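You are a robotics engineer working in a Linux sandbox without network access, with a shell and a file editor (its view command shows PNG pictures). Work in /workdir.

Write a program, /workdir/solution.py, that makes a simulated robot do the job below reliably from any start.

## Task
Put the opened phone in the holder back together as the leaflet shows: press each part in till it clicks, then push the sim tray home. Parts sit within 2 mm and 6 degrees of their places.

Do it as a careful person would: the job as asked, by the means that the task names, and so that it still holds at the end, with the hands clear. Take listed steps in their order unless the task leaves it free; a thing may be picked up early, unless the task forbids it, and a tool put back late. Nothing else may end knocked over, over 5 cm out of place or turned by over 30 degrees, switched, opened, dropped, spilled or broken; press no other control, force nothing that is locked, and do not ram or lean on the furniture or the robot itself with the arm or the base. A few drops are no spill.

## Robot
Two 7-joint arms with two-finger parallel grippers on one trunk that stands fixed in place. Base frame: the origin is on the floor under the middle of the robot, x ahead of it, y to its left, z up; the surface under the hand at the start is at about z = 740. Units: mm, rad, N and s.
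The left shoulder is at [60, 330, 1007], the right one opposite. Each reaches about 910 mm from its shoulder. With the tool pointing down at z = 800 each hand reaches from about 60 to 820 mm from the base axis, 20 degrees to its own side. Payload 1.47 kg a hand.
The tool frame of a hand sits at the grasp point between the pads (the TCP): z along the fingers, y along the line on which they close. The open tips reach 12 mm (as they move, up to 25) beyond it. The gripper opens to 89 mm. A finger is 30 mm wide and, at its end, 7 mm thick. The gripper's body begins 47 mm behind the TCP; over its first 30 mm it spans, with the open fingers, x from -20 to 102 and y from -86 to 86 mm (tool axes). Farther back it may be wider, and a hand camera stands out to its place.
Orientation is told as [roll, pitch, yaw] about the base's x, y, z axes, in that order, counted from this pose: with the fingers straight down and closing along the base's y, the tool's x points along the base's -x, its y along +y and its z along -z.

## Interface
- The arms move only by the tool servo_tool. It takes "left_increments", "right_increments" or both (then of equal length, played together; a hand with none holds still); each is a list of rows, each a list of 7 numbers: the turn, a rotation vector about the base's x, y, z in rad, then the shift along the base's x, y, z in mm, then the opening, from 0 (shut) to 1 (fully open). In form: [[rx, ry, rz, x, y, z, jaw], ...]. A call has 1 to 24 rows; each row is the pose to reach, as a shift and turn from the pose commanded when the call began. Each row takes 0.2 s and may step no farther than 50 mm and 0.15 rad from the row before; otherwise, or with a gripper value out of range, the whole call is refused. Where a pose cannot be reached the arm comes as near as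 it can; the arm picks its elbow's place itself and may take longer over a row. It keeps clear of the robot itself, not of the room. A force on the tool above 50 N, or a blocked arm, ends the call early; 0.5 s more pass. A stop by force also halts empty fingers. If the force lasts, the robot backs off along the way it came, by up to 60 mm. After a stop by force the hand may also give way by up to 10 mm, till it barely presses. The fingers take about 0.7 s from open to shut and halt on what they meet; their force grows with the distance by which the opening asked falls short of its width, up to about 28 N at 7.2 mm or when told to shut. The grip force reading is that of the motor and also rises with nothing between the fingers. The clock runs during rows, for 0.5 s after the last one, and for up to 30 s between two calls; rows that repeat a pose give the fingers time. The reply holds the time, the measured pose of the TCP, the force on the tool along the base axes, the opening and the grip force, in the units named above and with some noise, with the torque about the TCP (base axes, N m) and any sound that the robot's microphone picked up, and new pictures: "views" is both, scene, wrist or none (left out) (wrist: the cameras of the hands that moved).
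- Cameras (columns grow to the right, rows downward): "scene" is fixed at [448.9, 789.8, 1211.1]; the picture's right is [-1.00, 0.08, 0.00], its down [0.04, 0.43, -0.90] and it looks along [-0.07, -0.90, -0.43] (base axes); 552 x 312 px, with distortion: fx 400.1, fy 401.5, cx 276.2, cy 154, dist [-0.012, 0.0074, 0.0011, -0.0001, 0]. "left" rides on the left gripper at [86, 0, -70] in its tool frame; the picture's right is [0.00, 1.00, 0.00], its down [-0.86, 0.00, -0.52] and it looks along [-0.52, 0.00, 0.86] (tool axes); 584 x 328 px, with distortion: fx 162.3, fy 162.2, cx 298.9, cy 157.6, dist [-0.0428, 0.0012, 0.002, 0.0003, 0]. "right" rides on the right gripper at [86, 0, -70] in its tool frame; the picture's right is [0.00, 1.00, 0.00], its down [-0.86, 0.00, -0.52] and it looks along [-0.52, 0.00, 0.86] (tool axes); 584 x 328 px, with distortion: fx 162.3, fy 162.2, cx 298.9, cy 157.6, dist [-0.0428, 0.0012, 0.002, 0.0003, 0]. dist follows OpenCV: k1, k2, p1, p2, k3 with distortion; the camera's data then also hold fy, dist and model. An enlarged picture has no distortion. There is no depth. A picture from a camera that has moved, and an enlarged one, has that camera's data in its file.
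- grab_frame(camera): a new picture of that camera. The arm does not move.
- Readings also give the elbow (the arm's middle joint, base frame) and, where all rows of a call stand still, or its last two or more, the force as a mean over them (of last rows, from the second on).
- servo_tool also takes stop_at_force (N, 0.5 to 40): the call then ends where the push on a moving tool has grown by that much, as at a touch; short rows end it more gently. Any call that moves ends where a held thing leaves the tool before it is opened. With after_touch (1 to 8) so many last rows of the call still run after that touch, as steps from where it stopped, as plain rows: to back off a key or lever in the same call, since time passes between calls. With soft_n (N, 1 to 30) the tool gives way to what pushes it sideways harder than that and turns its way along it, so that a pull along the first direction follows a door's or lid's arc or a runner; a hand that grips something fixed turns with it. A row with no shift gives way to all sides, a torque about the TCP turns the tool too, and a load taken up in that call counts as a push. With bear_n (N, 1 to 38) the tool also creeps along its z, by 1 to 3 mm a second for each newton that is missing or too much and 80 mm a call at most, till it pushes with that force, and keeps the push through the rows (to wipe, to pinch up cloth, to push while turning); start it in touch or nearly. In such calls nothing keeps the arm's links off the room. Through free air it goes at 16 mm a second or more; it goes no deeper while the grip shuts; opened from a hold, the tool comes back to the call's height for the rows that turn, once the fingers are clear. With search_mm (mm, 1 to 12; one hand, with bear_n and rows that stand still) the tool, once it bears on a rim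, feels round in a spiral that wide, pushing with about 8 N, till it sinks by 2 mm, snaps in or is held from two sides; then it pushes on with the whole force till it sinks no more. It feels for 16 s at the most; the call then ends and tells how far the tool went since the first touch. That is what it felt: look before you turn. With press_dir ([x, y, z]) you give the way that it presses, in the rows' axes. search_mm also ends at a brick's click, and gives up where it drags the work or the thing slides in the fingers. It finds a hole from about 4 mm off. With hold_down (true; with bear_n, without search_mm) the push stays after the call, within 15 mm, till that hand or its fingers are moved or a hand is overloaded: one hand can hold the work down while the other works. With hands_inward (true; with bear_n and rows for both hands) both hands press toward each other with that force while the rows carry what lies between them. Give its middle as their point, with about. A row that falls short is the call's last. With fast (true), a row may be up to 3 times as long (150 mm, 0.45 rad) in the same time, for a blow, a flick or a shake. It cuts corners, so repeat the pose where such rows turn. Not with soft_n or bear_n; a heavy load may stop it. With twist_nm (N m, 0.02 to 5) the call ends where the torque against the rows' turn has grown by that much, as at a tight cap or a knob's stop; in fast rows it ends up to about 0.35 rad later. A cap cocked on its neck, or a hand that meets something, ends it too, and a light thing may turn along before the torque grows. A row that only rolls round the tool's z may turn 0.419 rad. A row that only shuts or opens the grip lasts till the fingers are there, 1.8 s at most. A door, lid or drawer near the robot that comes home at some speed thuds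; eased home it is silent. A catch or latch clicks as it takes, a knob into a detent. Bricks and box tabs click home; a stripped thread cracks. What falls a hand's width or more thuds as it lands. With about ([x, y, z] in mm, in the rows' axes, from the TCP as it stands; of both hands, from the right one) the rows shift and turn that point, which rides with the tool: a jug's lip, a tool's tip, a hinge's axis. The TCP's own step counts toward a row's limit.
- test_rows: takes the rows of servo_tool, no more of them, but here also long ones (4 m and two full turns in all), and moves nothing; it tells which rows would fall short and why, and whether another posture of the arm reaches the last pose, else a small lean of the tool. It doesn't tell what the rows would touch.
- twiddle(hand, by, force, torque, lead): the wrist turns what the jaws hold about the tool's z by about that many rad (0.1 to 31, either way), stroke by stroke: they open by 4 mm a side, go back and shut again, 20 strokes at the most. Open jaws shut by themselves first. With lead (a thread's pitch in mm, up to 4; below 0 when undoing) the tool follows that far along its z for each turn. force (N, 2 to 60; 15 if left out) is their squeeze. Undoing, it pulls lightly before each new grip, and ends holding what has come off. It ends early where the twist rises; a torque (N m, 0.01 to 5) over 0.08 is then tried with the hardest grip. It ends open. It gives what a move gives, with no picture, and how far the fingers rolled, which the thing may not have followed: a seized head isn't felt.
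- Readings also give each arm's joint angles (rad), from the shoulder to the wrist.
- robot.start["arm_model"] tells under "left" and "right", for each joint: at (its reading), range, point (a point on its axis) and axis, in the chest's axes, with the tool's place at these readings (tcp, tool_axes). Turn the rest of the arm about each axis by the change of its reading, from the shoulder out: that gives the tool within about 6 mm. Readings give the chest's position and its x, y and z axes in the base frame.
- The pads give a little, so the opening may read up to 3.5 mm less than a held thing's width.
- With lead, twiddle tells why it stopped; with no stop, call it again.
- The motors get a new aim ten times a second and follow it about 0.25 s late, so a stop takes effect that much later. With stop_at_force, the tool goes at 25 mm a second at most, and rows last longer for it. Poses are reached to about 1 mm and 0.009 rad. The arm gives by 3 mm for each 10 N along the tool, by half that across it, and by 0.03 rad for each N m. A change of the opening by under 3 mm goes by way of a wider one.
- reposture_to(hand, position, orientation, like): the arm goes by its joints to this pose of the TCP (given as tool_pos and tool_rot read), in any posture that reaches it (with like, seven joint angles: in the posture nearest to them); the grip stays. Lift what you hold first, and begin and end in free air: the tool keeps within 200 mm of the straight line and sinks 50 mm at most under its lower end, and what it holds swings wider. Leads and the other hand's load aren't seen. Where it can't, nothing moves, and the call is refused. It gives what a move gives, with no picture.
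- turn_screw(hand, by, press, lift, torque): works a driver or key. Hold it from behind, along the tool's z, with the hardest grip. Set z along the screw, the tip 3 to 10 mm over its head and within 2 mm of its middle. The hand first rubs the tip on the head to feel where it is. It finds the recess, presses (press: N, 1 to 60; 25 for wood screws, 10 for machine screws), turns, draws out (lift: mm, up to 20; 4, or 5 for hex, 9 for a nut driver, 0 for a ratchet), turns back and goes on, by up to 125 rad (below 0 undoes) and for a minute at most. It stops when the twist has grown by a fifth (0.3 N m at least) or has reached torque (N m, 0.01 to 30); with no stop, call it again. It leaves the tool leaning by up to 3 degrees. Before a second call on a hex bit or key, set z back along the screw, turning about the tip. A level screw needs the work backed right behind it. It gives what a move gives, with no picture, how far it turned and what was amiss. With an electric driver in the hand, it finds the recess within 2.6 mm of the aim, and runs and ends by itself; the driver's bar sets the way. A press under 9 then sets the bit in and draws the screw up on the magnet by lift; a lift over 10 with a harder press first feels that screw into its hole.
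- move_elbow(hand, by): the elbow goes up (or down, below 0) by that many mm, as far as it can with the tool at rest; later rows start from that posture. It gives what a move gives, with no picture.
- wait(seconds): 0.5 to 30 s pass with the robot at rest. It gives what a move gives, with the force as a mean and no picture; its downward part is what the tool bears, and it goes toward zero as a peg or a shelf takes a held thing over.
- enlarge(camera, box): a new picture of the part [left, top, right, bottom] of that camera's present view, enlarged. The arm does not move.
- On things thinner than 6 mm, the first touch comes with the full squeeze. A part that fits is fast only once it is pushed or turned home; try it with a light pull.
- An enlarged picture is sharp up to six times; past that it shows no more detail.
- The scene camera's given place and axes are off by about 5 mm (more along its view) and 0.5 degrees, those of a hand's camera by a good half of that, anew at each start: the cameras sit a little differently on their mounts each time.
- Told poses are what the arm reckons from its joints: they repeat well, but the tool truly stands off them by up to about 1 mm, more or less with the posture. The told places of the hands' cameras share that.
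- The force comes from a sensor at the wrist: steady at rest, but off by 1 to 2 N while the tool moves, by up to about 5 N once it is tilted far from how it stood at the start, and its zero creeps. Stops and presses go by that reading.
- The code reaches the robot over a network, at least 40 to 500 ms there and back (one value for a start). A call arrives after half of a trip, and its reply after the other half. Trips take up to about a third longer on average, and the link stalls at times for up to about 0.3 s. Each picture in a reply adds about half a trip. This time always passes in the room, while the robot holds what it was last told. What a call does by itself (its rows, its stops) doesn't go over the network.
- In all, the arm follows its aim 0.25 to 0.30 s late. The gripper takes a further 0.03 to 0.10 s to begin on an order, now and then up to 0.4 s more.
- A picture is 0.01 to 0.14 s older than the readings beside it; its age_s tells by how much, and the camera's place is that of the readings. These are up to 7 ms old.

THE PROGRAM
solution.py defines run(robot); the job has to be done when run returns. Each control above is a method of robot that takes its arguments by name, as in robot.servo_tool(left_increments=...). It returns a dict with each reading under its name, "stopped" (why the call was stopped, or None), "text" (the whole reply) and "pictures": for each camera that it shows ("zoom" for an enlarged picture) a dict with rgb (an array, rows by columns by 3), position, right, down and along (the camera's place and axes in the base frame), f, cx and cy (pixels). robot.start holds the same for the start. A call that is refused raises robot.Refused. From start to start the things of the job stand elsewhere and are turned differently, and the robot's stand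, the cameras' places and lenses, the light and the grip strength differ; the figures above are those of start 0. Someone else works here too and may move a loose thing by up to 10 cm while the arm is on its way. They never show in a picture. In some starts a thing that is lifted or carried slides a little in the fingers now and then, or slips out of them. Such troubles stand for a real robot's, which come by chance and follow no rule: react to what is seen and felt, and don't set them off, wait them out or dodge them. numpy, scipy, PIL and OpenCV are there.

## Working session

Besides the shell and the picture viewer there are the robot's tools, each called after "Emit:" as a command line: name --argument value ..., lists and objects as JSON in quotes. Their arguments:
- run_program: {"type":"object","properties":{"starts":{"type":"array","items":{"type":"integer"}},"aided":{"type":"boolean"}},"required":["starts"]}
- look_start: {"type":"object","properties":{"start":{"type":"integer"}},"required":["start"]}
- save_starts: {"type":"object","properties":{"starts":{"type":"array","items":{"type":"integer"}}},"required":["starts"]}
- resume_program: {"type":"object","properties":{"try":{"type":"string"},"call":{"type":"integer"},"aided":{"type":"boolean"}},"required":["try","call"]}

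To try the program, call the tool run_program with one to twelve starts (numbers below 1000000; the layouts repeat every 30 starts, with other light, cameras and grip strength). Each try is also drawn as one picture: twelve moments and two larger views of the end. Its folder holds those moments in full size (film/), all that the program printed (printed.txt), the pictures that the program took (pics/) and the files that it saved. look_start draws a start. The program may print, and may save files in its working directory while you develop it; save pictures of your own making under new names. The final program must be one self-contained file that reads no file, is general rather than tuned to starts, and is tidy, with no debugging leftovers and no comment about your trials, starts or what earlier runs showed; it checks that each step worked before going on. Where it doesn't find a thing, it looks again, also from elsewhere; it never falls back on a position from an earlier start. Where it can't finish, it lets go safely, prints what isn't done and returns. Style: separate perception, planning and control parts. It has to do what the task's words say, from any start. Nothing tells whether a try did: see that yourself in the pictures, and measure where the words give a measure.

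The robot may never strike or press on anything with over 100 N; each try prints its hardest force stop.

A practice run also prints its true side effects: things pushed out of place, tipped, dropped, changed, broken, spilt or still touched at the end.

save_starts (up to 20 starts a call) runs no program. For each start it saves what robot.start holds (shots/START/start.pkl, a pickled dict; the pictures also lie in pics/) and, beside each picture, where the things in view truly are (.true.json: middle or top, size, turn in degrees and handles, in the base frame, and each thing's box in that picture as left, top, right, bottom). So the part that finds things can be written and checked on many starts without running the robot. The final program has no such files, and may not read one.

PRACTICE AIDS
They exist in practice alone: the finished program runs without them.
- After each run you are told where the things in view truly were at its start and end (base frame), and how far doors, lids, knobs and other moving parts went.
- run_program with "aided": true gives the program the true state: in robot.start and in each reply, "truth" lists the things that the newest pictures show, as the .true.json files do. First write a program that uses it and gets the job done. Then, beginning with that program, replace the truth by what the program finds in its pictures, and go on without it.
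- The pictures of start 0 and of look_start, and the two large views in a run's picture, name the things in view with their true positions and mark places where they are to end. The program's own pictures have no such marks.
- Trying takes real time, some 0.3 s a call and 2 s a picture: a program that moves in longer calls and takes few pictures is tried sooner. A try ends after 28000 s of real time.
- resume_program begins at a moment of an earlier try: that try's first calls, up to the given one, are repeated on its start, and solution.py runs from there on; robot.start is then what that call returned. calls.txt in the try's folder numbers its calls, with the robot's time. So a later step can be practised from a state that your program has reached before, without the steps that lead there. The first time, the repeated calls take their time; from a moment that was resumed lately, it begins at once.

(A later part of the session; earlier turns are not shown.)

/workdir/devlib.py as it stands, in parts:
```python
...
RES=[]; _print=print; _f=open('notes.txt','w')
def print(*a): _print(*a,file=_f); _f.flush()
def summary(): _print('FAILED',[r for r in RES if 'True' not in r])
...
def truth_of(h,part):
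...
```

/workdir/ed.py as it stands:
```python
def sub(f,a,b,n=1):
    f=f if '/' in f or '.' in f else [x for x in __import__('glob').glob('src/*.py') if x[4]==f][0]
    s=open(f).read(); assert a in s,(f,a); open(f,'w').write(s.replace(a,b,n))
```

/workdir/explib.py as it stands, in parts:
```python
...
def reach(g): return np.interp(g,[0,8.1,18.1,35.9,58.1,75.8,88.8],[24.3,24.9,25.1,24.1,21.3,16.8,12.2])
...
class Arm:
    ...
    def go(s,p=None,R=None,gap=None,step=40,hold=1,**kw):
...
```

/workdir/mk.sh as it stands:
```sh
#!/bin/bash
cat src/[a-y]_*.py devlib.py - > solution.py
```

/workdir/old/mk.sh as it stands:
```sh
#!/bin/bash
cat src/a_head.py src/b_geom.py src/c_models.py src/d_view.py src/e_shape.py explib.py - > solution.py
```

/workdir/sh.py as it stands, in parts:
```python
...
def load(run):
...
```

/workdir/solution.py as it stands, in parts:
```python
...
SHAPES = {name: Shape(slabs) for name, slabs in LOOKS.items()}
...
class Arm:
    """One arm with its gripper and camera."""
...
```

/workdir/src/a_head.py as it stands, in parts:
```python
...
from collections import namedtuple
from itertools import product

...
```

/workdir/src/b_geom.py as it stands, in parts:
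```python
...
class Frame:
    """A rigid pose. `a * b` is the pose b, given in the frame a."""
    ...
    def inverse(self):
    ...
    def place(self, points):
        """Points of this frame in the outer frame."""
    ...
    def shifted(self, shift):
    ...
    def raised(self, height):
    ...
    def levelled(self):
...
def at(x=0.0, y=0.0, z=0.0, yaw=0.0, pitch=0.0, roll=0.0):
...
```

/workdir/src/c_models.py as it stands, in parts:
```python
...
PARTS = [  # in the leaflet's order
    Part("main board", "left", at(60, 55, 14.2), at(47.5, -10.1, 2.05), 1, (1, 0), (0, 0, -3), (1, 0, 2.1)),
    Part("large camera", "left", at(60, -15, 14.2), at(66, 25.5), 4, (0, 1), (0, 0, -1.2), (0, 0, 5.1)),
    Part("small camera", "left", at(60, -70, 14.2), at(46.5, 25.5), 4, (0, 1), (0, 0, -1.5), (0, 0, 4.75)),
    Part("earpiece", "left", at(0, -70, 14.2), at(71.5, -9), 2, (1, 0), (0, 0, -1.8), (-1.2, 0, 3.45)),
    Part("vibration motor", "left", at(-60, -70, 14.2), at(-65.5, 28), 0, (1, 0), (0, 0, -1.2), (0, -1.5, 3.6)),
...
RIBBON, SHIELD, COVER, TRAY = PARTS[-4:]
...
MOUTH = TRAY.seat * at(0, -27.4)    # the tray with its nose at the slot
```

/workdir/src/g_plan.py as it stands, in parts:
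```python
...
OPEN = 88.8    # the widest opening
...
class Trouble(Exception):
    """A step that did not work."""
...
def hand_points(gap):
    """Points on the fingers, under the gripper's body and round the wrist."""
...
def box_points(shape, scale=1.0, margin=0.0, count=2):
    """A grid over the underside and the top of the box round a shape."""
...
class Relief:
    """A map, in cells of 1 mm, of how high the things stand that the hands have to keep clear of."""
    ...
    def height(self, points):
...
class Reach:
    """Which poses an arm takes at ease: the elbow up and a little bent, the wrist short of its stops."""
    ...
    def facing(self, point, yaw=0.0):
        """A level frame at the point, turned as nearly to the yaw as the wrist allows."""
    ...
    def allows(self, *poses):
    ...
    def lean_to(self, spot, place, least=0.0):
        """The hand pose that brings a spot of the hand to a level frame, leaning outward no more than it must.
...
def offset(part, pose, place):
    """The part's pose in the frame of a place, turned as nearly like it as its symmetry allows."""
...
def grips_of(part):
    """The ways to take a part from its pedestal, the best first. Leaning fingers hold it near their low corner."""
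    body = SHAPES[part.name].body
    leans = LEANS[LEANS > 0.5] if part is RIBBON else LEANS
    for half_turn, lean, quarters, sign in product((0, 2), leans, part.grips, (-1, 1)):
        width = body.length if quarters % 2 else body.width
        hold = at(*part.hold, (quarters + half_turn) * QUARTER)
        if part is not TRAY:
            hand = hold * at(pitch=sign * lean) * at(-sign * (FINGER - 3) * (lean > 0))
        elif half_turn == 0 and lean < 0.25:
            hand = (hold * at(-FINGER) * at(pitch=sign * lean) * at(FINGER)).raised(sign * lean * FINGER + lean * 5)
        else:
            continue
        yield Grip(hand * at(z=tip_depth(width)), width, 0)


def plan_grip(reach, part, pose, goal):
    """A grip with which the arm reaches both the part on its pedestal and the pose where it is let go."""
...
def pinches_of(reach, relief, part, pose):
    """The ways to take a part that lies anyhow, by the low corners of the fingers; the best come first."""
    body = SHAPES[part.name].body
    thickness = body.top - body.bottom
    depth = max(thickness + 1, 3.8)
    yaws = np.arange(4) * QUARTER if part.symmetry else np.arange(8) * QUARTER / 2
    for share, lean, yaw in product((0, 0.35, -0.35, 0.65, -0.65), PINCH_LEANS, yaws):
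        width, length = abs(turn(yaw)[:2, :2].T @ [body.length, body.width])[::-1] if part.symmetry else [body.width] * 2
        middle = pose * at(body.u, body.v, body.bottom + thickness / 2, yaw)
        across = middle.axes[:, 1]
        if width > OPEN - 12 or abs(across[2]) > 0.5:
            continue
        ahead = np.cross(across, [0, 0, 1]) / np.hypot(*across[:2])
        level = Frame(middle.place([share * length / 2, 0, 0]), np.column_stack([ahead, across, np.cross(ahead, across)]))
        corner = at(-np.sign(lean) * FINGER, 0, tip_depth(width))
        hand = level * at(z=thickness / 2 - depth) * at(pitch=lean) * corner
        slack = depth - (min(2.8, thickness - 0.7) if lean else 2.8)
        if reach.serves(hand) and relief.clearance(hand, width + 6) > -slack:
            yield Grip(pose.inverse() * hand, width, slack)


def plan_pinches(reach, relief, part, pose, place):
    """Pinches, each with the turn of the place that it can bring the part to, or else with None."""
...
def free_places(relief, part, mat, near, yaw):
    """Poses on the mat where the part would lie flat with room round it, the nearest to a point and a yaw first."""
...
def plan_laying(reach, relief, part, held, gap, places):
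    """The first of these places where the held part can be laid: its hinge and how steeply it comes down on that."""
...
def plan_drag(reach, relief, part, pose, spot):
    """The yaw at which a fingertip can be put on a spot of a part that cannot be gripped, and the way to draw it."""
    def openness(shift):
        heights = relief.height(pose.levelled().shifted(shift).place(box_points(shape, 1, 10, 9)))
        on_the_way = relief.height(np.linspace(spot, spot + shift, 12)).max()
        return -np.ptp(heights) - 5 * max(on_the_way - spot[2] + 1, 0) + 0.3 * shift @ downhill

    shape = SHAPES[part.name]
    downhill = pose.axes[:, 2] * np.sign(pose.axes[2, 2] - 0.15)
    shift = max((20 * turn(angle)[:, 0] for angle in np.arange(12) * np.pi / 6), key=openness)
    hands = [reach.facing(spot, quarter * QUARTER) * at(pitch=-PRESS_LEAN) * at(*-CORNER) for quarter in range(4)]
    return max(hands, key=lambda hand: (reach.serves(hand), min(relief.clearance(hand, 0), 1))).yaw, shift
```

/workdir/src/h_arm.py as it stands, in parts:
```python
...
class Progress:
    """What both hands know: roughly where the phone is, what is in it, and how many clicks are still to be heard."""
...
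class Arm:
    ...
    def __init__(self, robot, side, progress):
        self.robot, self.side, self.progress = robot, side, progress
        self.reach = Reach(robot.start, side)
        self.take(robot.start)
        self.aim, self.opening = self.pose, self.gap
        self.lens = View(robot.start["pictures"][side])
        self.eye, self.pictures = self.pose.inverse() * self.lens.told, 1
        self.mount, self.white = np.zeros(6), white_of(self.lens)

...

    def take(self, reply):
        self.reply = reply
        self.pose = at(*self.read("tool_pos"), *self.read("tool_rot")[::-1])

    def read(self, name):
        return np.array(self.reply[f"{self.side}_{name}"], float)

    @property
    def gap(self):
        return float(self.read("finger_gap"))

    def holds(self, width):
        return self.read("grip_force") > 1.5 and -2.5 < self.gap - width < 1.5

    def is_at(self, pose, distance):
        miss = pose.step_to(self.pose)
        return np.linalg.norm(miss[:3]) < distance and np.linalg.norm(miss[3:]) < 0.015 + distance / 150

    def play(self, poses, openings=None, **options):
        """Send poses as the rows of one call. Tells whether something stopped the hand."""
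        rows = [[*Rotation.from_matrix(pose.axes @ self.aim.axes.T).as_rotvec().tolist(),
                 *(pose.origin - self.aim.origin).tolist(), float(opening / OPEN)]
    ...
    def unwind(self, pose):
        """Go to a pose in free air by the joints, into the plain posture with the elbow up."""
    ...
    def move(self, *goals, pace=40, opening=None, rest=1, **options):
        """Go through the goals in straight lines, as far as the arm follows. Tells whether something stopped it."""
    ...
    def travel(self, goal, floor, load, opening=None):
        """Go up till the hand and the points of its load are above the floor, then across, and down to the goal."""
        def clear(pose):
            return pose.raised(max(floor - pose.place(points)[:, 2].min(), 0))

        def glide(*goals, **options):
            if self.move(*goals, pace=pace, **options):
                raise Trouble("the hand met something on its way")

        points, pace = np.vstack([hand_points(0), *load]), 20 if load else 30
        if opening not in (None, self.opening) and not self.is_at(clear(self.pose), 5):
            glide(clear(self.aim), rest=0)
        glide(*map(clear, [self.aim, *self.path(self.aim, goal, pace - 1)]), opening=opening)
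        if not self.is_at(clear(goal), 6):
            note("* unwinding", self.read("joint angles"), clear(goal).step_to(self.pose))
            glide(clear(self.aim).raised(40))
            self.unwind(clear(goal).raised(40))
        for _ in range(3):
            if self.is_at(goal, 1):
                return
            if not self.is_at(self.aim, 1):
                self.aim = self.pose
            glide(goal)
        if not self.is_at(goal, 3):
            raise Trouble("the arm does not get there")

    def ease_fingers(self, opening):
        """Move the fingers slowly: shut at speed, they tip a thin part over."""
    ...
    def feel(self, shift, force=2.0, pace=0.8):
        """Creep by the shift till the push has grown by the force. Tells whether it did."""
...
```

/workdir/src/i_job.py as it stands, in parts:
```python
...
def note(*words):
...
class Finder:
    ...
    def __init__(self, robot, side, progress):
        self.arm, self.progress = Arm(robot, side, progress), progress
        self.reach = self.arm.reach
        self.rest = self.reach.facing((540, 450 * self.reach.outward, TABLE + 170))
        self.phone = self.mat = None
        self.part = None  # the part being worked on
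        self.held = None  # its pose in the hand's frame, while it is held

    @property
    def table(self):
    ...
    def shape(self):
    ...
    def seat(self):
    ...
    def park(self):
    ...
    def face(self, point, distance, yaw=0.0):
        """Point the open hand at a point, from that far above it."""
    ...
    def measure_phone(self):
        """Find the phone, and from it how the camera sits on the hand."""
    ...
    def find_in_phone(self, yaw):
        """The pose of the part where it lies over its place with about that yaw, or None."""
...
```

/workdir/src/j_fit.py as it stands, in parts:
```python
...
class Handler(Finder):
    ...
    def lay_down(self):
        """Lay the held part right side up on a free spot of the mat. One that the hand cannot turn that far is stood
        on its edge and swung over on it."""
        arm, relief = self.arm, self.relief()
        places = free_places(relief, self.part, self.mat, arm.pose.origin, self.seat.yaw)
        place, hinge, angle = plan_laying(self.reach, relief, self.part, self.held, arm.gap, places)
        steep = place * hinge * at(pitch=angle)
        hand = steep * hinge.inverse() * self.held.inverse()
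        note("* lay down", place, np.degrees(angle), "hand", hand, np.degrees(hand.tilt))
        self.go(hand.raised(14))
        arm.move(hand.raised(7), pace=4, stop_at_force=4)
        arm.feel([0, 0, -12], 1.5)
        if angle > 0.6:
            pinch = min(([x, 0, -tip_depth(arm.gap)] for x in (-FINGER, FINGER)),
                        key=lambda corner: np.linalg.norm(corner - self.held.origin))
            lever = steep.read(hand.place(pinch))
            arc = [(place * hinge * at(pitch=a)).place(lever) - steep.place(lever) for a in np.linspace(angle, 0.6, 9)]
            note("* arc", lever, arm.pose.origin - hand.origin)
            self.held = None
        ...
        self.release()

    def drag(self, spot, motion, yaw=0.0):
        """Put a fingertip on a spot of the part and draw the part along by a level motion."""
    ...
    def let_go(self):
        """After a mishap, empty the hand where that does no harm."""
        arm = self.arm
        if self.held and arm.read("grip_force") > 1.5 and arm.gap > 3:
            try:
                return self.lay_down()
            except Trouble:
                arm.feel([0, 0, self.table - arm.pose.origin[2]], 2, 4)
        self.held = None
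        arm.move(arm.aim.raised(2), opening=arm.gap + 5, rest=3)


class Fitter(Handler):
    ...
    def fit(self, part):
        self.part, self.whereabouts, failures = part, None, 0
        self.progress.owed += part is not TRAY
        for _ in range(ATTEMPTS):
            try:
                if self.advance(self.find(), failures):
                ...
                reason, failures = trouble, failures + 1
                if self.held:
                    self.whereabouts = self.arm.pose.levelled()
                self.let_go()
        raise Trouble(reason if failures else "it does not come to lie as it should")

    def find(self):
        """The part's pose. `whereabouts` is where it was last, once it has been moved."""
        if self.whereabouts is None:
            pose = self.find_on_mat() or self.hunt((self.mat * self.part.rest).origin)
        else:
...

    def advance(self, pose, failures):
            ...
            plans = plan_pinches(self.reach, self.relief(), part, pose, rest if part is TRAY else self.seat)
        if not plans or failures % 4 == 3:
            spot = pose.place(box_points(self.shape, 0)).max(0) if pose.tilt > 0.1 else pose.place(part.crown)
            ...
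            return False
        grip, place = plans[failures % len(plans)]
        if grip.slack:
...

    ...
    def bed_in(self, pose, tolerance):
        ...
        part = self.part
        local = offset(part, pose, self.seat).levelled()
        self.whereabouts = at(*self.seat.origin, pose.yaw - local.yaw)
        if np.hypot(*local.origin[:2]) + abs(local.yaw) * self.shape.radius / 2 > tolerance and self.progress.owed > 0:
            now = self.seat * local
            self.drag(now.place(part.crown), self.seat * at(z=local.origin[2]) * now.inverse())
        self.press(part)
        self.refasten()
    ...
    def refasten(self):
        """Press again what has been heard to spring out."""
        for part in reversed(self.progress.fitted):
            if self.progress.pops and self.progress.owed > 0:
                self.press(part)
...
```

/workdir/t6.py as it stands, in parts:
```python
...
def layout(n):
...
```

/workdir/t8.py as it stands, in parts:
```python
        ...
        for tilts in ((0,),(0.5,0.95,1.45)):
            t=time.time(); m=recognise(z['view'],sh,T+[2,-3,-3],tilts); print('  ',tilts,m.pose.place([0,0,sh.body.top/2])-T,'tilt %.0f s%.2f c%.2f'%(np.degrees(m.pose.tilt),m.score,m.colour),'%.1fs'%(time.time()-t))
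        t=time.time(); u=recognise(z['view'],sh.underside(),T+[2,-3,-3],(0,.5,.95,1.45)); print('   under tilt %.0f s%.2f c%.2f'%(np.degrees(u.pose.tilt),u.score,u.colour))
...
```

```bash
cd /workdir && python - <<'EOF'
from ed import sub
sub('g','''        if width > OPEN - 12 or abs(across[2]) > 0.5:
            continue''','''        if abs(across[2]) > 0.5 or np.ptp(pose.place(shape.outline) @ across) > min(width + 1, OPEN - 12):
            continue''')
sub('g','''    body = SHAPES[part.name].body
    thickness''','''    shape = SHAPES[part.name]
    body = shape.body
    thickness''')
sub('h','''    def holds(self, width):
        return self.read("grip_force") > 1.5 and -2.5 < self.gap - width < 1.5
''','''    @property
    def grips(self):
        return self.read("grip_force") > 1.5 and self.gap > 3

    def holds(self, width):
        return self.grips and -2.5 < self.gap - width < 1.5
''')
sub('i','''        self.part = None  # the part being worked on
        self.held = None  # its pose in the hand's frame, while it is held
''','''        self.part = None         # the part being worked on
        self.whereabouts = None  # where it was last, once it is off its pedestal
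        self.held = None         # its pose in the hand's frame, while it is held
''')
sub('j','''        note("* lay down", place''','''        self.whereabouts = place
        note("* lay down", place''')
sub('j','''        if self.held and arm.read("grip_force") > 1.5 and arm.gap > 3:
            try:
                return self.lay_down()
            except Trouble:
                arm.feel([0, 0, self.table - arm.pose.origin[2]], 2, 4)
        self.held = None
''','''        if self.held and arm.grips:
            with suppress(Trouble):
                self.lay_down()
        if self.held and arm.grips:
            arm.feel([0, 0, self.table - arm.pose.origin[2]], 2, 4)
        if self.held:
            self.whereabouts, self.held = arm.pose.levelled(), None
''')
sub('a','''from itertools''','''from contextlib import suppress
from itertools''')
sub('j','''                if self.held:
                    self.whereabouts = self.arm.pose.levelled()
''','')
sub('j','''        self.progress.owed += part is not TRAY
''','''        self.progress.owed, self.progress.pops = int(part is not TRAY), 0
''')
sub('j','''        """The part's pose. `whereabouts` is where it was last, once it has been moved."""
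''','')
sub('j','''            self.lay_down()
            self.whereabouts = self.arm.pose.levelled()
''','''            self.lay_down()
''')
sub('j','failures % 4 == 3','failures % 5 == 4')
sub('j','plans[failures % len(plans)]','plans[max(failures - 1, 0) % len(plans)]')
sub('j','''        local = offset(part, pose, self.seat).levelled()
        self.whereabouts = at(*self.seat.origin, pose.yaw - local.yaw)
        if np.hypot(*local.origin[:2]) + abs(local.yaw) * self.shape.radius / 2 > tolerance and self.progress.owed > 0:
            now = self.seat * local
            self.drag(now.place(part.crown), self.seat * at(z=local.origin[2]) * now.inverse())
''','''        for _ in range(3):
            local = offset(part, pose, self.seat).levelled()
            self.whereabouts, now = at(*self.seat.origin, pose.yaw - local.yaw), self.seat * local
            if self.progress.owed <= 0 or max(np.hypot(*local.origin[:2]), abs(local.yaw) * self.shape.radius) < tolerance:
                break
            self.drag(now.place(part.crown), self.seat.raised(local.origin[2]) * now.inverse())
            pose = self.find_in_phone(self.whereabouts.yaw)
            if pose is None:
                raise Trouble("it has gone astray")
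''')
sub('j','''        for part in reversed(self.progress.fitted):
''','''        for part in [COVER] if self.part is TRAY else reversed(self.progress.fitted):
''')
EOF
cat > src/k_run.py <<'EOF'


def assemble(hands):
    for hand in hands.values():
        with suppress(Trouble):
            hand.arm.unwind(hand.rest)
    working = None
    for side, part in [(side, None) for side in hands] + [(part.side, part) for part in PARTS]:
        if working and working is not hands[side]:
            working.park()
        working = hands[side]
        if part:
            working.fit(part)
        else:
            working.measure_phone()


def run(robot):
    progress = Progress()
    hands = {side: Fitter(robot, side, progress) for side in ("right", "left")}
    try:
        assemble(hands)
        print("The phone is back together.")
    except Trouble as trouble:
        undone = [part.name for part in PARTS if part not in progress.fitted]
        print(f"Stopped at the {undone[0]}: {trouble}. Not done: {', '.join(undone)}.")
    for hand in hands.values():
        with suppress(Trouble):
            hand.let_go()
            hand.park()
EOF
cat > tail_drop.py <<'EOF'
# dev: drops parts on purpose to exercise the recovery
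_Fitter=Fitter
class Fitter(_Fitter):
    def fit(s,part):
        print('=====',part.name,s.arm.reply['clock']); s.todo=part.name in DROP or 'all' in DROP
        try: super().fit(part); RES.append(part.name+':True')
        except Trouble as t:
            print('TROUBLE',t); RES.append(part.name+':False'); note('* TRUTH',truth_of(s,part)); s.progress.fitted.append(part)
            if not DROP: raise
    def hunt(s,point):
        try: p=super().hunt(point)
        except Trouble:
            s.face([*point[:2],s.table],200); note('* TRUTH',truth_of(s,s.part),point); raise
        t=truth_of(s,s.part); c=p.place(box_points(s.shape).mean(0))
        note('* found',c-[0,0,s.table],'tilt %.0f'%np.degrees(p.tilt),*(('err',c-t[0]['centre'],'true tilt',t[0]['tilt']) if t else ()))
        return p
    def drop(s):
        a=s.arm; s.todo=False; r=np.random.default_rng(int(a.robot.start['pictures']['left']['rgb'].sum())+PARTS.index(s.part))
        p=a.aim.origin+(s.seat.origin-a.aim.origin)*r.uniform(.1,.9)+r.normal(0,8,3); p[2]=s.table+70+WILD*r.uniform(0,15)
        pitch,roll=r.uniform(-.45,.9)*WILD,r.uniform(-.3,.3)*WILD
        g=Frame(p,a.aim.axes)*at(pitch=pitch,roll=roll)
        if not s.reach.allows(g): g=Frame(p,a.aim.axes)
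        g=g.raised(max(s.table+45-min(g.place(hand_points(a.gap))[:,2].min(),(g*s.held).place(box_points(s.shape))[:,2].min()),0))
        s.go(g); a.move(a.aim.shifted([0,-15*s.reach.outward,0]),opening=a.gap+6,pace=8,rest=3); a.move(a.aim)
        raise Trouble('dropped on purpose')
    def lift(s,grip,held):
        super().lift(grip,held)
        if s.todo: s.drop()
_run=run
def run(robot):
    _run(robot); summary()
EOF
(cat tail_drop.py; echo "DROP=['all']; WILD=0.25") | ./mk.sh && python - <<'EOF'
from t6 import *
import time
st=pickle.load(open('shots/0/start.pkl','rb'))
r=np.random.default_rng(0)
for n in (0,12,20,23):
  st=pickle.load(open(f'shots/{n}/start.pkl','rb')); ph,M=layout(n); out=[]
  for i,p in enumerate(PARTS):
    R=Reach(st,p.side); t=time.time(); rel=Relief(ph,M[p.side],p.side,PARTS[:i],PARTS[i+1:]); t1=time.time()-t; s=''
    try: R.lean_to((0,0,-55),R.facing((M[p.side]*p.rest).origin)); plan_grip(R,p,M[p.side]*p.rest,ph*(p.seat if p is not TRAY else MOUTH*at(0,15)))
    except Trouble as e: s+='NOMINAL FAIL '
    for k in range(8):
        flip=k>=6
        for _ in range(99):
            c=(M[p.side]*p.rest).origin; c=c+(ph.origin-c)*r.uniform(.1,.9)+r.normal(0,10,3); pose=at(*c[:2],rel.height(c)[0],r.uniform(0,7))
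            if np.ptp(rel.height(pose.place(box_points(SHAPES[p.name],1,0,7))))<.5: break
        else: s+='. '; continue
        if flip: pose=pose.raised(SHAPES[p.name].heights.max())*OVER
        P=plan_pinches(R,rel,p,pose,M[p.side]*p.rest if p is TRAY else ph*p.seat)
        if not P: s+='none '; plan_drag(R,rel,p,pose,pose.origin); continue
        g,goal=P[0]
        if goal: s+='D%d '%len(P); continue
        try: a=plan_laying(R,rel,p,g.hand.inverse(),g.width,free_places(rel,p,M[p.side],pose.origin,0)); s+='L%d/%d '%(np.degrees(a[2]),np.degrees((pose*g.hand).tilt))
        except Trouble: s+='NOROOM '
    print(n,p.name[:8],s,'%.1f %.1f'%(t1,time.time()-t))
EOF
```

```text
0 main boa D19 D18 D22 D1 D16 D12 L80/56 L80/55  0.0 0.8
0 large ca D99 D33 D52 D55 D147 D27 L110/55 L110/55  0.0 1.1
0 small ca D151 D56 D159 D33 D149 D153 L115/55 L115/55  0.0 1.2
0 earpiece none D11 D15 D70 D18 D70 L105/56 L105/56  0.0 1.0
0 vibratio D318 D678 D510 D12 D702 D756 L119/56 L119/55  0.0 3.3
0 charging D15 D14 D19 D40 L0/37 D40 L85/56 L85/55  0.0 1.1
0 loudspea D64 D61 D33 D25 D54 D25 L95/56 L100/55  0.0 1.0
0 battery . . . . . . . .  0.0 0.1
0 ribbon D54 D19 D16 D33 D68 D46 L65/55 L65/55  0.0 0.6
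0 shield D5 D14 D3 D26 D26 D31 L85/56 L90/56  0.0 0.5
0 cover . . . . . . . .  0.0 0.1
0 sim tray D40 D58 D27 D52 D35 D50 L85/55 L85/55  0.0 1.0
12 main boa D2 D12 D12 D9 D8 L0/48 L100/29 L80/55  0.0 0.6
12 large ca D24 D42 D39 D27 D32 D28 none L110/55  0.0 0.6
12 small ca D40 D60 D70 D40 D70 D80 L115/55 L115/55  0.0 0.7
12 earpiece D8 D15 L0/38 L0/37 D15 D20 L105/56 NOROOM  0.0 1.0
12 vibratio D483 D530 D588 D132 D467 D468 L119/55 L119/55  0.0 2.9
12 charging L0/38 L0/30 L0/37 D15 L0/37 L0/37 L85/55 L85/55  0.0 0.8
12 loudspea D35 D30 D19 D18 D5 D1 L95/55 L95/56  0.0 0.8
12 battery . . . . . . . .  0.0 0.1
12 ribbon D15 D18 D16 D8 D15 D6 L65/56 L65/56  0.0 0.4
12 shield . . . . none . . .  0.0 0.1
12 cover . . . . . . . .  0.0 0.1
12 sim tray D24 D35 D42 D33 D27 D50 L100/48 L85/55  0.0 0.8
20 main boa D24 D15 D18 D16 D19 D20 L80/56 L80/55  0.0 0.8
20 large ca D54 D52 D34 D49 D194 D150 L110/56 L110/56  0.0 1.3
20 small ca D156 D24 D159 D78 D23 D25 L115/55 L115/56  0.0 1.1
20 earpiece D45 D100 D59 D10 D75 D61 L105/55 L105/56  0.0 1.1
20 vibratio D810 D768 D960 D738 D540 D810 L119/56 L119/56  0.0 4.1
20 charging L0/37 D34 D35 L0/48 D23 L0/38 L85/55 L85/55  0.0 1.0
20 loudspea D5 D30 D52 D75 D50 D39 L95/55 L100/55  0.0 0.8
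20 battery none D16 none . . . . .  0.0 0.2
20 ribbon D27 D62 D47 D12 D60 D25 L65/55 L65/56  0.0 0.6
20 shield . D26 D26 D7 D6 . L90/55 L85/55  0.0 0.5
20 cover . . . . . . . .  0.0 0.1
20 sim tray D21 D35 D60 D60 D39 D3 L85/55 L85/56  0.0 0.9
23 main boa D14 L0/37 D2 D15 D17 D7 L85/55 L85/55  0.0 0.8
23 large ca D64 D29 D62 D65 D60 D24 L110/55 L110/55  0.0 0.8
23 small ca D61 D65 D70 D60 D60 D24 none none  0.0 0.6
23 earpiece D34 D16 none D20 D38 D40 L125/56 L105/55  0.0 0.7
23 vibratio D213 D500 D625 D600 D660 D321 L119/56 L119/56  0.0 3.3
23 charging L0/38 D11 D4 L0/37 D15 D20 L85/55 L85/55  0.0 0.8
23 loudspea D25 D49 D20 D21 D10 D39 L95/55 L95/55  0.0 0.7
23 battery . . . . . . . .  0.0 0.1
23 ribbon D19 D11 D20 D17 D28 D18 L65/55 L70/55  0.0 0.4
23 shield D17 D15 none D13 D20 D12 none L90/55  0.0 0.4
23 cover . . . . . . . .  0.0 0.1
23 sim tray D35 D50 D47 D50 D47 D32 L85/56 L85/56  0.0 1.0
```

Emit:
run_program --starts '[0]' --aided true

```text
start 0: the program ran to its end; ended at 21678 s after 6594 calls; force stops 6, the hardest at 60 N; side effects: none; picture: runs/032_start0/film.png
truly, at the start (base frame, mm): loaded sim tray middle [342.0, -291.0, 755.0], turned -69.0 degrees; green main board middle [481.0, 265.0, 755.0], turned -80.0 degrees; large silver camera middle [493.0, 196.0, 757.0], turned -80.0 degrees; small gold camera middle [503.0, 142.0, 756.0], turned -80.0 degrees; black earpiece middle [444.0, 131.0, 756.0], turned -80.0 degrees; blue charging board middle [363.0, 244.0, 756.0], turned -80.0 degrees; grey loudspeaker middle [375.0, 175.0, 756.0], turned -80.0 degrees; silver phone battery middle [480.0, -243.0, 756.0], turned -69.0 degrees; orange ribbon link middle [425.0, 235.0, 754.0], turned 10.0 degrees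; black board shield middle [398.0, -274.0, 755.0], turned -69.0 degrees; teal back cover middle [468.0, -376.0, 759.0], turned -69.0 degrees; blue small parts mat middle [431.0, 200.0, 747.0], turned -80.0 degrees; opened teal phone middle [460.0, -50.0, 772.0], turned -90.0 degrees; blue large parts mat middle [450.0, -327.0, 750.0], turned -69.0 degrees; phone leaflet middle [788.0, 53.0, 873.0], turned -99.0 degrees
truly, at the end (base frame, mm): green main board middle [503.0, -58.0, 774.0], turned -95.0 degrees; small gold camera middle [471.0, 120.0, 746.0], turned 89.0 degrees; blue charging board middle [391.0, -34.0, 776.0], turned -95.0 degrees; grey loudspeaker middle [428.0, -127.0, 742.0], turned 178.0 degrees; silver phone battery middle [444.0, -49.0, 777.0], turned -94.0 degrees; orange ribbon link middle [443.0, -39.0, 778.0], turned 81.0 degrees; black board shield middle [508.0, -60.0, 776.0], turned -92.0 degrees; teal back cover middle [470.0, -376.0, 759.0], turned -69.0 degrees; blue large parts mat middle [450.0, -327.0, 750.0], turned -69.0 degrees; blue small parts mat middle [424.0, 199.0, 747.0], turned -82.0 degrees; opened teal phone middle [456.0, -44.0, 774.0], turned -95.0 degrees
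FAILED ['small camera:False', 'vibration motor:False', 'loudspeaker:False', 'battery:False', 'ribbon:False', 'cover:False', 'sim tray:False']
```

```bash
cd /workdir; wc -l runs/032_start0/notes.txt; cat > dg.sh <<'EOF'
# digest: dg.sh RUN PART [maxlines]
awk -v p="===== $2" 'index($0,p)==1{on=1;print;next} /^=====/{on=0} on' runs/$1/notes.txt | grep -av "^inspect\|^felt\|^before\|^suspect\|^hunt\|^confirm\|^approach\|^\* both${4:+\\|$4}" | sed 's/  */ /g; s/\[ /[/g; s/; the commanded pose is now the measured one//' | cut -c1-135 | head -${3:-40}
EOF
chmod +x dg.sh; ./dg.sh 032_start0 main; ./dg.sh 032_start0 large; ./dg.sh 032_start0 small 30
```

```text
6127 runs/032_start0/notes.txt
===== main board 77.7
survey left mat [433. 198.8 739.7 -169.6] s1.00 c0.78
grip 32.90 6.9 0
RETRY dropped on purpose
* found [494.7 75.33 1.26] tilt 0 err [0.7 0.33 -0.03] true tilt 0
* pinch 15 38.00 [494.02 78.37 765.45 102.03] to [507.88 -60. 771.97 0.03]
* pinch short by 2.55 slack 3.50
grip 30.00 2.0 38
 ! stopped in row 4 (left hand): the held thing left the tool [4.02 0.43 -5.36 -0. 0. -0. ] 29.20 [-0.58 0.6 1.02 2.38 0.74 0.11 -1.82]
RETRY it left the fingers
* found [496.35 75.68 1.58] tilt 0 err [0.35 -0.32 0.3 ] true tilt 0
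* pinch 15 48.00 [494.68 83.5 764.81 101.89] to [507.88 -60. 771.97 0.03]
* pinch short by 2.29 slack 3.50
grip 30.70 3.2 48
in hand main board [0.3 -0. -0.4 -0.8 -0.4 0. ] s0.89 c0.56 #33
down True [-0.09 -0.2 -0. ] 1.33
in phone main board [-0.3 0.1 0.2 0.3 -0.1 0.2] s0.86 c0.90 #34
 ! heard: snap
press 3 0.41 0
===== large camera 337.2
grip 14.80 8.1 0
RETRY dropped on purpose
* found [492.71 48.69 3.18] tilt 0 err [0.71 -0.31 -0.1 ] true tilt 0
* pinch 140 38.00 [496.18 49.64 768.29 13.04] to [526.27 -24.84 769.93 0.01]
* pinch short by 1.01 slack 2.10
grip 14.80 10.7 38
in hand large camera [0.1 0.7 -1.2 5.1 1.6 0.1] s0.76 c1.00 #55
down True [0.58 0.29 -0. ] 3.91
down True [0.08 -0.01 -0. ] 3.79
in phone large camera [0. 0.3 0.3 -0. -0.3 0.6] s1.00 c1.00 #56
 ! heard: snap
press 3 0.42 0
===== small camera 537.6
grip 11.80 9.6 0
RETRY dropped on purpose
* TRUTH [{'centre': [485.0, 44.0, 742.0], 'yaw': -81.0, 'tilt': 180, 'foot_top_z': [740.0, 745.0], 'size': [12.0, 12.0, 5.0]}] [488.2 2
RETRY it is nowhere to be seen
* TRUTH [{'centre': [485.0, 44.0, 742.0], 'yaw': -81.0, 'tilt': 180, 'foot_top_z': [740.0, 745.0], 'size': [12.0, 12.0, 5.0]}] [488.2 2
RETRY it is nowhere to be seen
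* found [485.71 44.23 3.01] tilt 179 err [0.71 0.23 0.69] true tilt 180
* pinch 47 56.00 [471.43 42.39 766.87 -170.63] to None
* pinch short by 0.42 slack 1.80
grip 11.80 10.6 124
* lay down [466.86 119.76 743.94 0.03] 115.00 hand [461.58 119.83 772.31 -0.15] 8.81
* arc [-8.56 -0.01 4.19] [-0.48 -0.33 1.59]
* TRUTH [{'centre': [471.0, 120.0, 746.0], 'yaw': 89.0, 'tilt': 180, 'foot_top_z': [744.0, 749.0], 'size': [12.0, 12.0, 5.0]}] [466.86 
RETRY it is nowhere to be seen
* TRUTH [{'centre': [471.0, 120.0, 746.0], 'yaw': 89.0, 'tilt': 180, 'foot_top_z': [744.0, 749.0], 'size': [12.0, 12.0, 5.0]}] [466.86 
RETRY it is nowhere to be seen
* TRUTH [{'centre': [471.0, 120.0, 746.0], 'yaw': 89.0, 'tilt': 180, 'foot_top_z': [744.0, 749.0], 'size': [12.0, 12.0, 5.0]}] [466.86 
RETRY it is nowhere to be seen
* TRUTH [{'centre': [471.0, 120.0, 746.0], 'yaw': 89.0, 'tilt': 180, 'foot_top_z': [744.0, 749.0], 'size': [12.0, 12.0, 5.0]}] [466.86 
RETRY it is nowhere to be seen
* TRUTH [{'centre': [471.0, 120.0, 746.0], 'yaw': 89.0, 'tilt': 180, 'foot_top_z': [744.0, 749.0], 'size': [12.0, 12.0, 5.0]}] [466.86 
RETRY it is nowhere to be seen
* TRUTH [{'centre': [471.0, 120.0, 746.0], 'yaw': 89.0, 'tilt': 180, 'foot_top_z': [744.0, 749.0], 'size': [12.0, 12.0, 5.0]}] [466.86 
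RETRY it is nowhere to be seen
* TRUTH [{'centre': [471.0, 120.0, 746.0], 'yaw': 89.0, 'tilt': 180, 'foot_top_z': [744.0, 749.0], 'size': [12.0, 12.0, 5.0]}] [466.86 
RETRY it is nowhere to be seen
* TRUTH [{'centre': [471.0, 120.0, 746.0], 'yaw': 89.0, 'tilt': 180, 'foot_top_z': [744.0, 749.0], 'size': [12.0, 12.0, 5.0]}] [466.86 
RETRY it is nowhere to be seen
* TRUTH [{'centre': [471.0, 120.0, 746.0], 'yaw': 89.0, 'tilt': 180, 'foot_top_z': [744.0, 749.0], 'size': [12.0, 12.0, 5.0]}] [466.86 
```

```bash
cd /workdir
cat >> devlib.py <<'EOF'
import time as _time
_T0=_time.time(); LIMIT=900
class TimeUp(BaseException): pass
_order=Arm.order
def _guarded(s,*a,**k):
    if _time.time()-_T0>LIMIT: raise TimeUp
    return _order(s,*a,**k)
Arm.order=_guarded
EOF
python - <<'EOF'
from ed import sub
sub('tail_drop.py','''    _run(robot); summary()''','''    try: _run(robot)
    except TimeUp: RES.append('TIME UP')
    summary(); _print('real %.0f s'%(_time.time()-_T0))''')
sub('tail_drop.py',"s.arm.reply['clock'])","'%.0f/%.0fs'%(s.arm.reply['clock'],_time.time()-_T0))")
EOF
ls -la runs/032_start0 | head -12; du -sh runs/032_start0; df -h . | tail -1; cat > dg.sh <<'EOF'
# digest: dg.sh RUN PART [maxlines]
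awk -v p="===== $2" 'index($0,p)==1{on=1;print;next} /^=====/{on=0} on' runs/$1/notes.txt | grep -av "^inspect\|^felt\|^before\|^suspect\|^hunt\|^confirm\|^approach\|^\* both\|nowhere\|^grip\|pinch short\|^down\|^in hand${4:+\\|$4}" | sed 's/  */ /g; s/\[ /[/g; s/; the commanded pose is now the measured one//; s/.foot_top.*//' | uniq -c | sed 's/^ *1 //' | cut -c1-125 | head -${3:-40}
EOF
for p in earp vibr charg loud; do ./dg.sh 032_start0 $p 22; done
```

```text
total 1833856
drwxr-xr-x  4 agent agent       4096 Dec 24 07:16 .
drwxr-xr-x 46 agent agent       4096 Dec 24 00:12 ..
-rw-r--r--  1 agent agent     157131 Jan  1  1970 calls.txt
drwxr-xr-x  2 agent agent       4096 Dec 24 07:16 film
-rw-r--r--  1 agent agent    1343295 Jan  1  1970 film.png
-rw-r--r--  1 agent agent 1875622381 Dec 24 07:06 log.pkl
-rw-r--r--  1 agent agent     380499 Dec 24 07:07 notes.txt
drwxr-xr-x  2 agent agent     245760 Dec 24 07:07 pics
-rw-r--r--  1 agent agent        142 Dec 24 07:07 printed.txt
-rw-r--r--  1 agent agent      85719 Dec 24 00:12 solution.py
2.7G	runs/032_start0
/dev/vda        252G  5.4G   76G   7% /
===== earpiece 5113.2
RETRY dropped on purpose
* found [508.5 -31.02 35.22] tilt 17 err [0.5 -0.02 0.9 ] true tilt 17
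* pinch 7 38.94 [501.66 -33.5 801.38 -120.55] to [531.84 -59.23 769.88 0.03]
 ! None [-3.27 1.8 -1.2 0.01 -0.16 -0.63] 29.60 [3.06 -1.44 -1.54 1.71 -1.8 1.96 1.96]
* unwinding [3.06 -1.44 -1.54 1.71 -1.8 1.96 1.96] [-3.27 1.8 -1.2 0.01 -0.16 -0.63]
in phone earpiece [-0.1 -0.1 0.3 0.3 -1. -2.8] s0.92 c0.94 #825
 ! heard: snap
press 3 0.35 0
===== vibration motor 5244.6
RETRY dropped on purpose
* TRUTH [{'centre': [299.0, 9.0, 742.0], 'yaw': -17.0, 'tilt': 180, 
* found [298.97 9.56 2.23] tilt 163 err [-0.03 0.56 -0.25] true tilt 180
* pinch 40 56.41 [296.79 23.75 766.12 79.88] to None
RETRY it did not stay in the fingers
* found [300.92 8.99 1.91] tilt 179 err [-0.08 -0.01 -0.57] true tilt 180
* pinch 138 56.00 [303.46 22.79 765.64 78.56] to None
* lay down [355.24 122.73 744.05 0.04] 120.00 hand [349.88 122.71 772.13 0.16] 2.98
* arc [-6.4 0. 3.16] [0.02 -0.61 0.87]
* TRUTH [] [355.24 122.73 744.05]
* TRUTH [{'centre': [359.0, 123.0, 746.0], 'yaw': -100.0, 'tilt': 180, 
      5 * TRUTH [] [355.24 122.73 744.05]
* TRUTH [{'centre': [359.0, 123.0, 746.0], 'yaw': -100.0, 'tilt': 180, 
* TRUTH [] [355.24 122.73 744.05]
      2 * TRUTH [{'centre': [359.0, 123.0, 746.0], 'yaw': -100.0, 'tilt': 180, 
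===== charging board 7729.8
RETRY dropped on purpose
* TRUTH [{'centre': [387.0, 64.0, 742.0], 'yaw': -79.0, 'tilt': 0, 
* found [386.92 63.85 2.45] tilt 0 err [-0.08 -0.15 -0.04] true tilt 0
* pinch 15 48.00 [385.25 72.3 765.33 101.22] to None
* lay down [412.21 112.61 743.6 0.04] 0.00 hand [412.16 121.46 771.64 89.94] 47.61
* found [413.24 112.66 6.5 ] tilt 6 err [0.24 -0.34 0.02] true tilt 0
* pinch 34 38.01 [416.34 112.97 769.94 -0.2 ] to [395.19 -45.46 769.72 0.04]
in phone charging board [0.2 0.1 0.2 0.2 0.1 0.2] s0.88 c0.70 #1532
 ! heard: snap
press 3 -0.08 0
===== loudspeaker 8410.1
RETRY dropped on purpose
* found [373.24 35.45 3.15] tilt 0 err [0.24 0.45 0.67] true tilt 0
* pinch 61 38.00 [376.67 36.45 768.35 13.88] to [395.21 -73.16 769.72 0.04]
in phone loudspeaker [1.8 -6.2 0.3 0.7 -0.8 2.7] s0.82 c1.00 #1544
* pinch 24 38.01 [400.4 -79.22 799.34 2.9 ] to [395.03 -72.88 769.96 -0.01]
 ! stopped in row 4 (left hand): the held thing left the tool [8.83 0.81 -10.76 0. 0. -0. ] 20.70 [0.49 0.82 0.29 1.39 0.23 1
RETRY it left the fingers
* lay down [409.9 111.95 743.91 -0.01] 0.00 hand [414.34 112.06 776.48 -0.15] 38.96
* found [408.52 111.78 6.91] tilt 1 err [0.52 -0.22 0.66] true tilt 0
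* pinch 73 38.00 [412.08 111.6 772.34 -6.39] to [395.03 -72.88 769.96 -0.01]
in phone loudspeaker [-5.8 3.4 -0.1 0.6 2.9 0.5] s0.19 c0.85 #1555
* TRUTH [{'centre': [422.0, -96.0, 751.0], 'yaw': 174.0, 'tilt': 180, 
in phone loudspeaker [-2.7 6.7 0. 2.8 3. 0.8] s0.19 c0.86 #1626
* TRUTH [{'centre': [422.0, -96.0, 751.0], 'yaw': 174.0, 'tilt': 180, 
in phone loudspeaker [-2.9 6.8 -0. 5.9 3.7 0.1] s0.20 c0.86 #1697
* TRUTH [{'centre': [422.0, -96.0, 751.0], 'yaw': 174.0, 'tilt': 180, 
in phone loudspeaker [-2.2 6.4 -0.1 -0.6 -0.1 1.2] s0.19 c0.87 #1769
* TRUTH [{'centre': [422.0, -96.0, 751.0], 'yaw': 174.0, 'tilt': 180, 
in phone loudspeaker [-3.3 6.5 0. -0.6 -1.6 1.1] s0.16 c0.86 #1839
* TRUTH [{'centre': [422.0, -96.0, 751.0], 'yaw': 174.0, 'tilt': 180, 
in phone loudspeaker [6.3 6.1 0.1 -0.4 2.3 -5.3] s0.38 c0.85 #1910
```

```bash
cd /workdir && awk '/===== loud/{on=1} on' runs/032_start0/notes.txt | grep -av "^suspect\|^hunt" | sed 's/  */ /g; s/\[ /[/g; s/; the commanded pose is now the measured one//' | sed -n '10,20p;34,46p' | cut -c1-150; for p in batt ribb shie cover sim; do ./dg.sh 032_start0 $p 14 "TRUTH \[\]"; done
```

```text
* found [373.24 35.45 3.15] tilt 0 err [0.24 0.45 0.67] true tilt 0
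* pinch 61 38.00 [376.67 36.45 768.35 13.88] to [395.21 -73.16 769.72 0.04]
before grip loudspeaker [-0.2 -0.2 -0. 0. 0. -0. ] s0.96 c1.00 #1541
* pinch short by 0.55 slack 2.15
grip 20.00 10.3 38
approach loudspeaker [-0.2 0.2 0.2 -0. 0. -0.1] s0.67 c0.93 [0.32 0.53 0.25] #1542
in hand loudspeaker [0.3 -0. -0.9 -0.5 -4.5 0.1] s0.92 c1.00 #1543
down True [-0.12 0.38 -0. ] 3.88
in phone loudspeaker [1.8 -6.2 0.3 0.7 -0.8 2.7] s0.82 c1.00 #1544
* pinch 24 38.01 [400.4 -79.22 799.34 2.9 ] to [395.03 -72.88 769.96 -0.01]
before grip loudspeaker [-2.4 0.2 0. -0. -0. -0.5] s0.67 c1.00 #1545
approach loudspeaker [-0.3 -0.7 -0.4 0. 0. -0.2] s0.23 c0.77 [0.19 0.54 0.4 ] #1553
in hand loudspeaker [0.2 -0.3 -0.4 -0. -0.1 -0.1] s0.89 c1.00 #1554
down True [-0.12 -0.42 0. ] 10.23
down True [0.18 0.58 -0. ] 9.83
down True [0.18 -0.42 -0. ] 9.74
down True [-0.02 0.48 -0. ] 9.44
in phone loudspeaker [-5.8 3.4 -0.1 0.6 2.9 0.5] s0.19 c0.85 #1555
confirm loudspeaker [-4.4 -6.2 9.5 -10.8 -0. -0.1] s0.93 c1.00 #1576
confirm loudspeaker [8.8 8.6 0.1 16.6 -16.1 -5.3] s0.93 c1.00 #1577
* both loudspeaker [455.4 12.1 766.8 -93.3] s0.04 c1.00 27.06 14.17
confirm loudspeaker [-13. -18.3 2.5 11. -11.6 -7.4] s0.74 c1.00 #1588
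confirm loudspeaker [0.1 11.1 -1.6 -4. -13.5 -2.3] s0.29 c1.00 #1589
confirm loudspeaker [11.8 -0.9 7.1 0.3 -8.7 -0.6] s0.48 c1.00 #1600
===== battery 44.0
survey right mat [448.5 -327.6 739.6 -159.3] s1.00 c0.76
RETRY dropped on purpose
 ! None [-8.1 2.6 -10.2 -0.03 -0. 0.01] 88.40 [-0.15 0.06 0.75 2.1 -0.09 1.02 -2.5 ]
* unwinding [-0.15 0.06 0.75 2.1 -0.09 1.02 -2.5 ] [-8.1 2.6 -10.2 -0.03 -0. 0.01]
* TRUTH [{'centre': [466.0, -138.0, 748.0], 'yaw': -90.0, 'tilt': 12, 
RETRY the arm does not get there
* found [443.33 -42.03 30.84] tilt 179 err [-22.67 95.97 22.43] true tilt 12
* pinch 12 56.00 [420.57 -39.79 792.76 174.18] to None
RETRY the fingers met something on their way down
* found [443.18 -42.11 30.9 ] tilt 179 err [-22.82 95.89 22.5 ] true tilt 12
* pinch 8 38.00 [416.77 -39.63 794.74 174.28] to None
RETRY the fingers met something on their way down
* found [443.18 -42.4 30.41] tilt 179 err [-22.82 95.6 22. ] true tilt 12
===== ribbon 13908.9
RETRY dropped on purpose
* found [425.33 47.68 8.39] tilt 4 err [0.33 -0.32 1.15] true tilt 3
* pinch 32 38.00 [425.08 51.23 773.34 97.73] to [447.13 -45.39 774.16 -0.01]
in phone ribbon [2. -0.3 0.7 -2.3 -0.2 -0.8] s0.81 c1.00 #2312
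* dragged [-1.96 0.36 0. ] [1.3 0.9 2.2]
in phone ribbon [1.9 -0.4 0.7 -2.7 -0.3 -1. ] s0.83 c0.99 #2313
* dragged [-1.86 0.51 0. ] [1.2 1. 2.1]
in phone ribbon [1.5 -0.6 0.7 -2.3 -0.2 -1.2] s0.76 c0.99 #2314
* dragged [-1.48 0.68 0. ] [1.3 0.7 2.4]
in phone ribbon [4.3 -0.7 0.5 -3. 3.3 -1.3] s0.72 c0.94 #2315
press 3 4.84 1
press 5 4.84 1
press 9 4.84 1
===== shield 14877.2
RETRY dropped on purpose
* found [413.94 -255.04 5.39] tilt 0 err [-0.06 -1.04 -0.01] true tilt 0
* pinch 11 38.00 [415.45 -254.47 768.73 -159.13] to [507.53 -60.95 774. -0.05]
in phone shield [0.4 -0.9 0.7 1. 4. -1. ] s0.67 c1.00 #2387
press 3 1.82 1
press 5 1.72 1
press 9 1.62 1
press 15 1.32 1
RETRY it does not click
in phone shield [1.7 -0.5 1.2 -1.2 2.6 -2.8] s0.55 c0.98 #2388
* found [508.74 -61.63 37.41] tilt 6 err [0.74 -1.63 1.01] true tilt 6
* dragged [-1.13 0.9 0. ] [0.8 0.8 4. ]
in phone shield [-0.5 0.5 1. 0.2 5. -1.2] s0.87 c1.00 #2397
===== cover 16027.8
RETRY it is no longer where it was
 ! stopped in row 4 (right hand): the force on the tool passed its limit at 50 N (the readings are from after the stop) [0.5 
* TRUTH [{'centre': [469.0, -376.0, 759.0], 'yaw': -69.0, 'tilt': 0, 
RETRY the hand met something on its way
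 ! stopped in row 4 (right hand): the force on the tool passed its limit at 51 N (the readings are from after the stop) [0.26
* TRUTH [{'centre': [469.0, -376.0, 759.0], 'yaw': -69.0, 'tilt': 0, 
RETRY the hand met something on its way
 ! stopped in row 4 (right hand): the force on the tool passed its limit at 50 N (the readings are from after the stop) [0.24
* TRUTH [{'centre': [470.0, -376.0, 759.0], 'yaw': -69.0, 'tilt': 0, 
RETRY the hand met something on its way
 ! stopped in row 3 (right hand): the force on the tool passed its limit at 50 N (the readings are from after the stop) [0.28
* TRUTH [{'centre': [470.0, -376.0, 759.0], 'yaw': -69.0, 'tilt': 0, 
RETRY the hand met something on its way
===== sim tray 18367.6
tray sim tray [0.1 0.6 0.6 -0.2 -1.5 -0. ] s0.91 c1.00 #2889
RETRY dropped on purpose
* found [388.68 -215.33 3.39] tilt 9 err [-0.32 -0.33 -0.01] true tilt 9
* pinch 45 38.36 [386.77 -211.36 768.7 152.91] to [342.52 -292.42 754.25 20.69]
tray sim tray [-0.7 0.3 1.6 -0.1 11. 0.3] s0.93 c1.00 #2899
tray sim tray [-0.6 0.4 0.7 0.2 -0.6 0.2] s0.94 c1.00 #2900
floor felt - seen 0.04
tray sim tray [-0. 0.1 0.2 0.2 0.4 -0.2] s0.95 c1.00 #2902
slot [0.33 1.39 -0.28] [0.8 0.4 1.3]
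slot [0.42 1.65 -0.52] [0.5 0.5 1.3]
slot [0.22 1.69 0.62] [0.3 0.5 1. ]
slot [0.18 1.47 0.32] [0.6 0.9 1. ]
slot [0.28 1.47 0.22] [0.3 0.6 1.2]
```

```bash
cd /workdir && grep -an "stopped in\|unwinding" runs/032_start0/notes.txt | sed 's/  */ /g; s/\[ /[/g; s/; the commanded pose is now the measured one//' | cut -c1-170 | grep -av "left the tool" | head -20; grep -an "^=====" runs/032_start0/notes.txt | tr '\n' ' '; head -3 runs/032_start0/calls.txt; awk '{print $3}' runs/032_start0/calls.txt | sort | uniq -c | sort -rn | head -5
```

```text
1502:* unwinding [3.06 -1.44 -1.54 1.71 -1.8 1.96 1.96] [-3.27 1.8 -1.2 0.01 -0.16 -0.63]
4043:* unwinding [-0.15 0.06 0.75 2.1 -0.09 1.02 -2.5 ] [-8.1 2.6 -10.2 -0.03 -0. 0.01]
4648: ! stopped in row 4 (right hand): the force on the tool passed its limit at 50 N (the readings are from after the stop) [0.5 0.26 23.89 -0.03 0.01 -0. ] 88.80 [-2.61
4704: ! stopped in row 4 (right hand): the force on the tool passed its limit at 51 N (the readings are from after the stop) [0.26 0.38 19.74 -0.03 0.01 -0. ] 89.20 [-2.6
4761: ! stopped in row 4 (right hand): the force on the tool passed its limit at 50 N (the readings are from after the stop) [0.24 0.05 41.24 -0.03 0. 0. ] 89.20 [-2.62 -
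4815: ! stopped in row 3 (right hand): the force on the tool passed its limit at 50 N (the readings are from after the stop) [0.28 -0.29 15.98 -0.02 -0. 0. ] 89.20 [-2.63
5048: ! stopped in row 4 (right hand): the force on the tool passed its limit at 60 N (the readings are from after the stop) [1.08 0.2 21.82 -0.05 0.01 -0.01] 89.20 [-2.6
5106: ! stopped in row 4 (right hand): the force on the tool passed its limit at 50 N (the readings are from after the stop) [0.07 0.64 20.72 -0.03 0. -0. ] 89.20 [-2.61 
5:===== main board 77.7 76:===== large camera 337.2 121:===== small camera 537.6 1480:===== earpiece 5113.2 1512:===== vibration motor 5244.6 2652:===== charging board 7729.8 2838:===== loudspeaker 8410.1 4008:===== battery 44.0 4299:===== ribbon 13908.9 4484:===== shield 14877.2 4588:===== cover 16027.8 5341:===== sim tray 18367.6 1 3.0 s reposture_to
2 5.9 s reposture_to
3 10.5 s servo_tool
   6594 s
```

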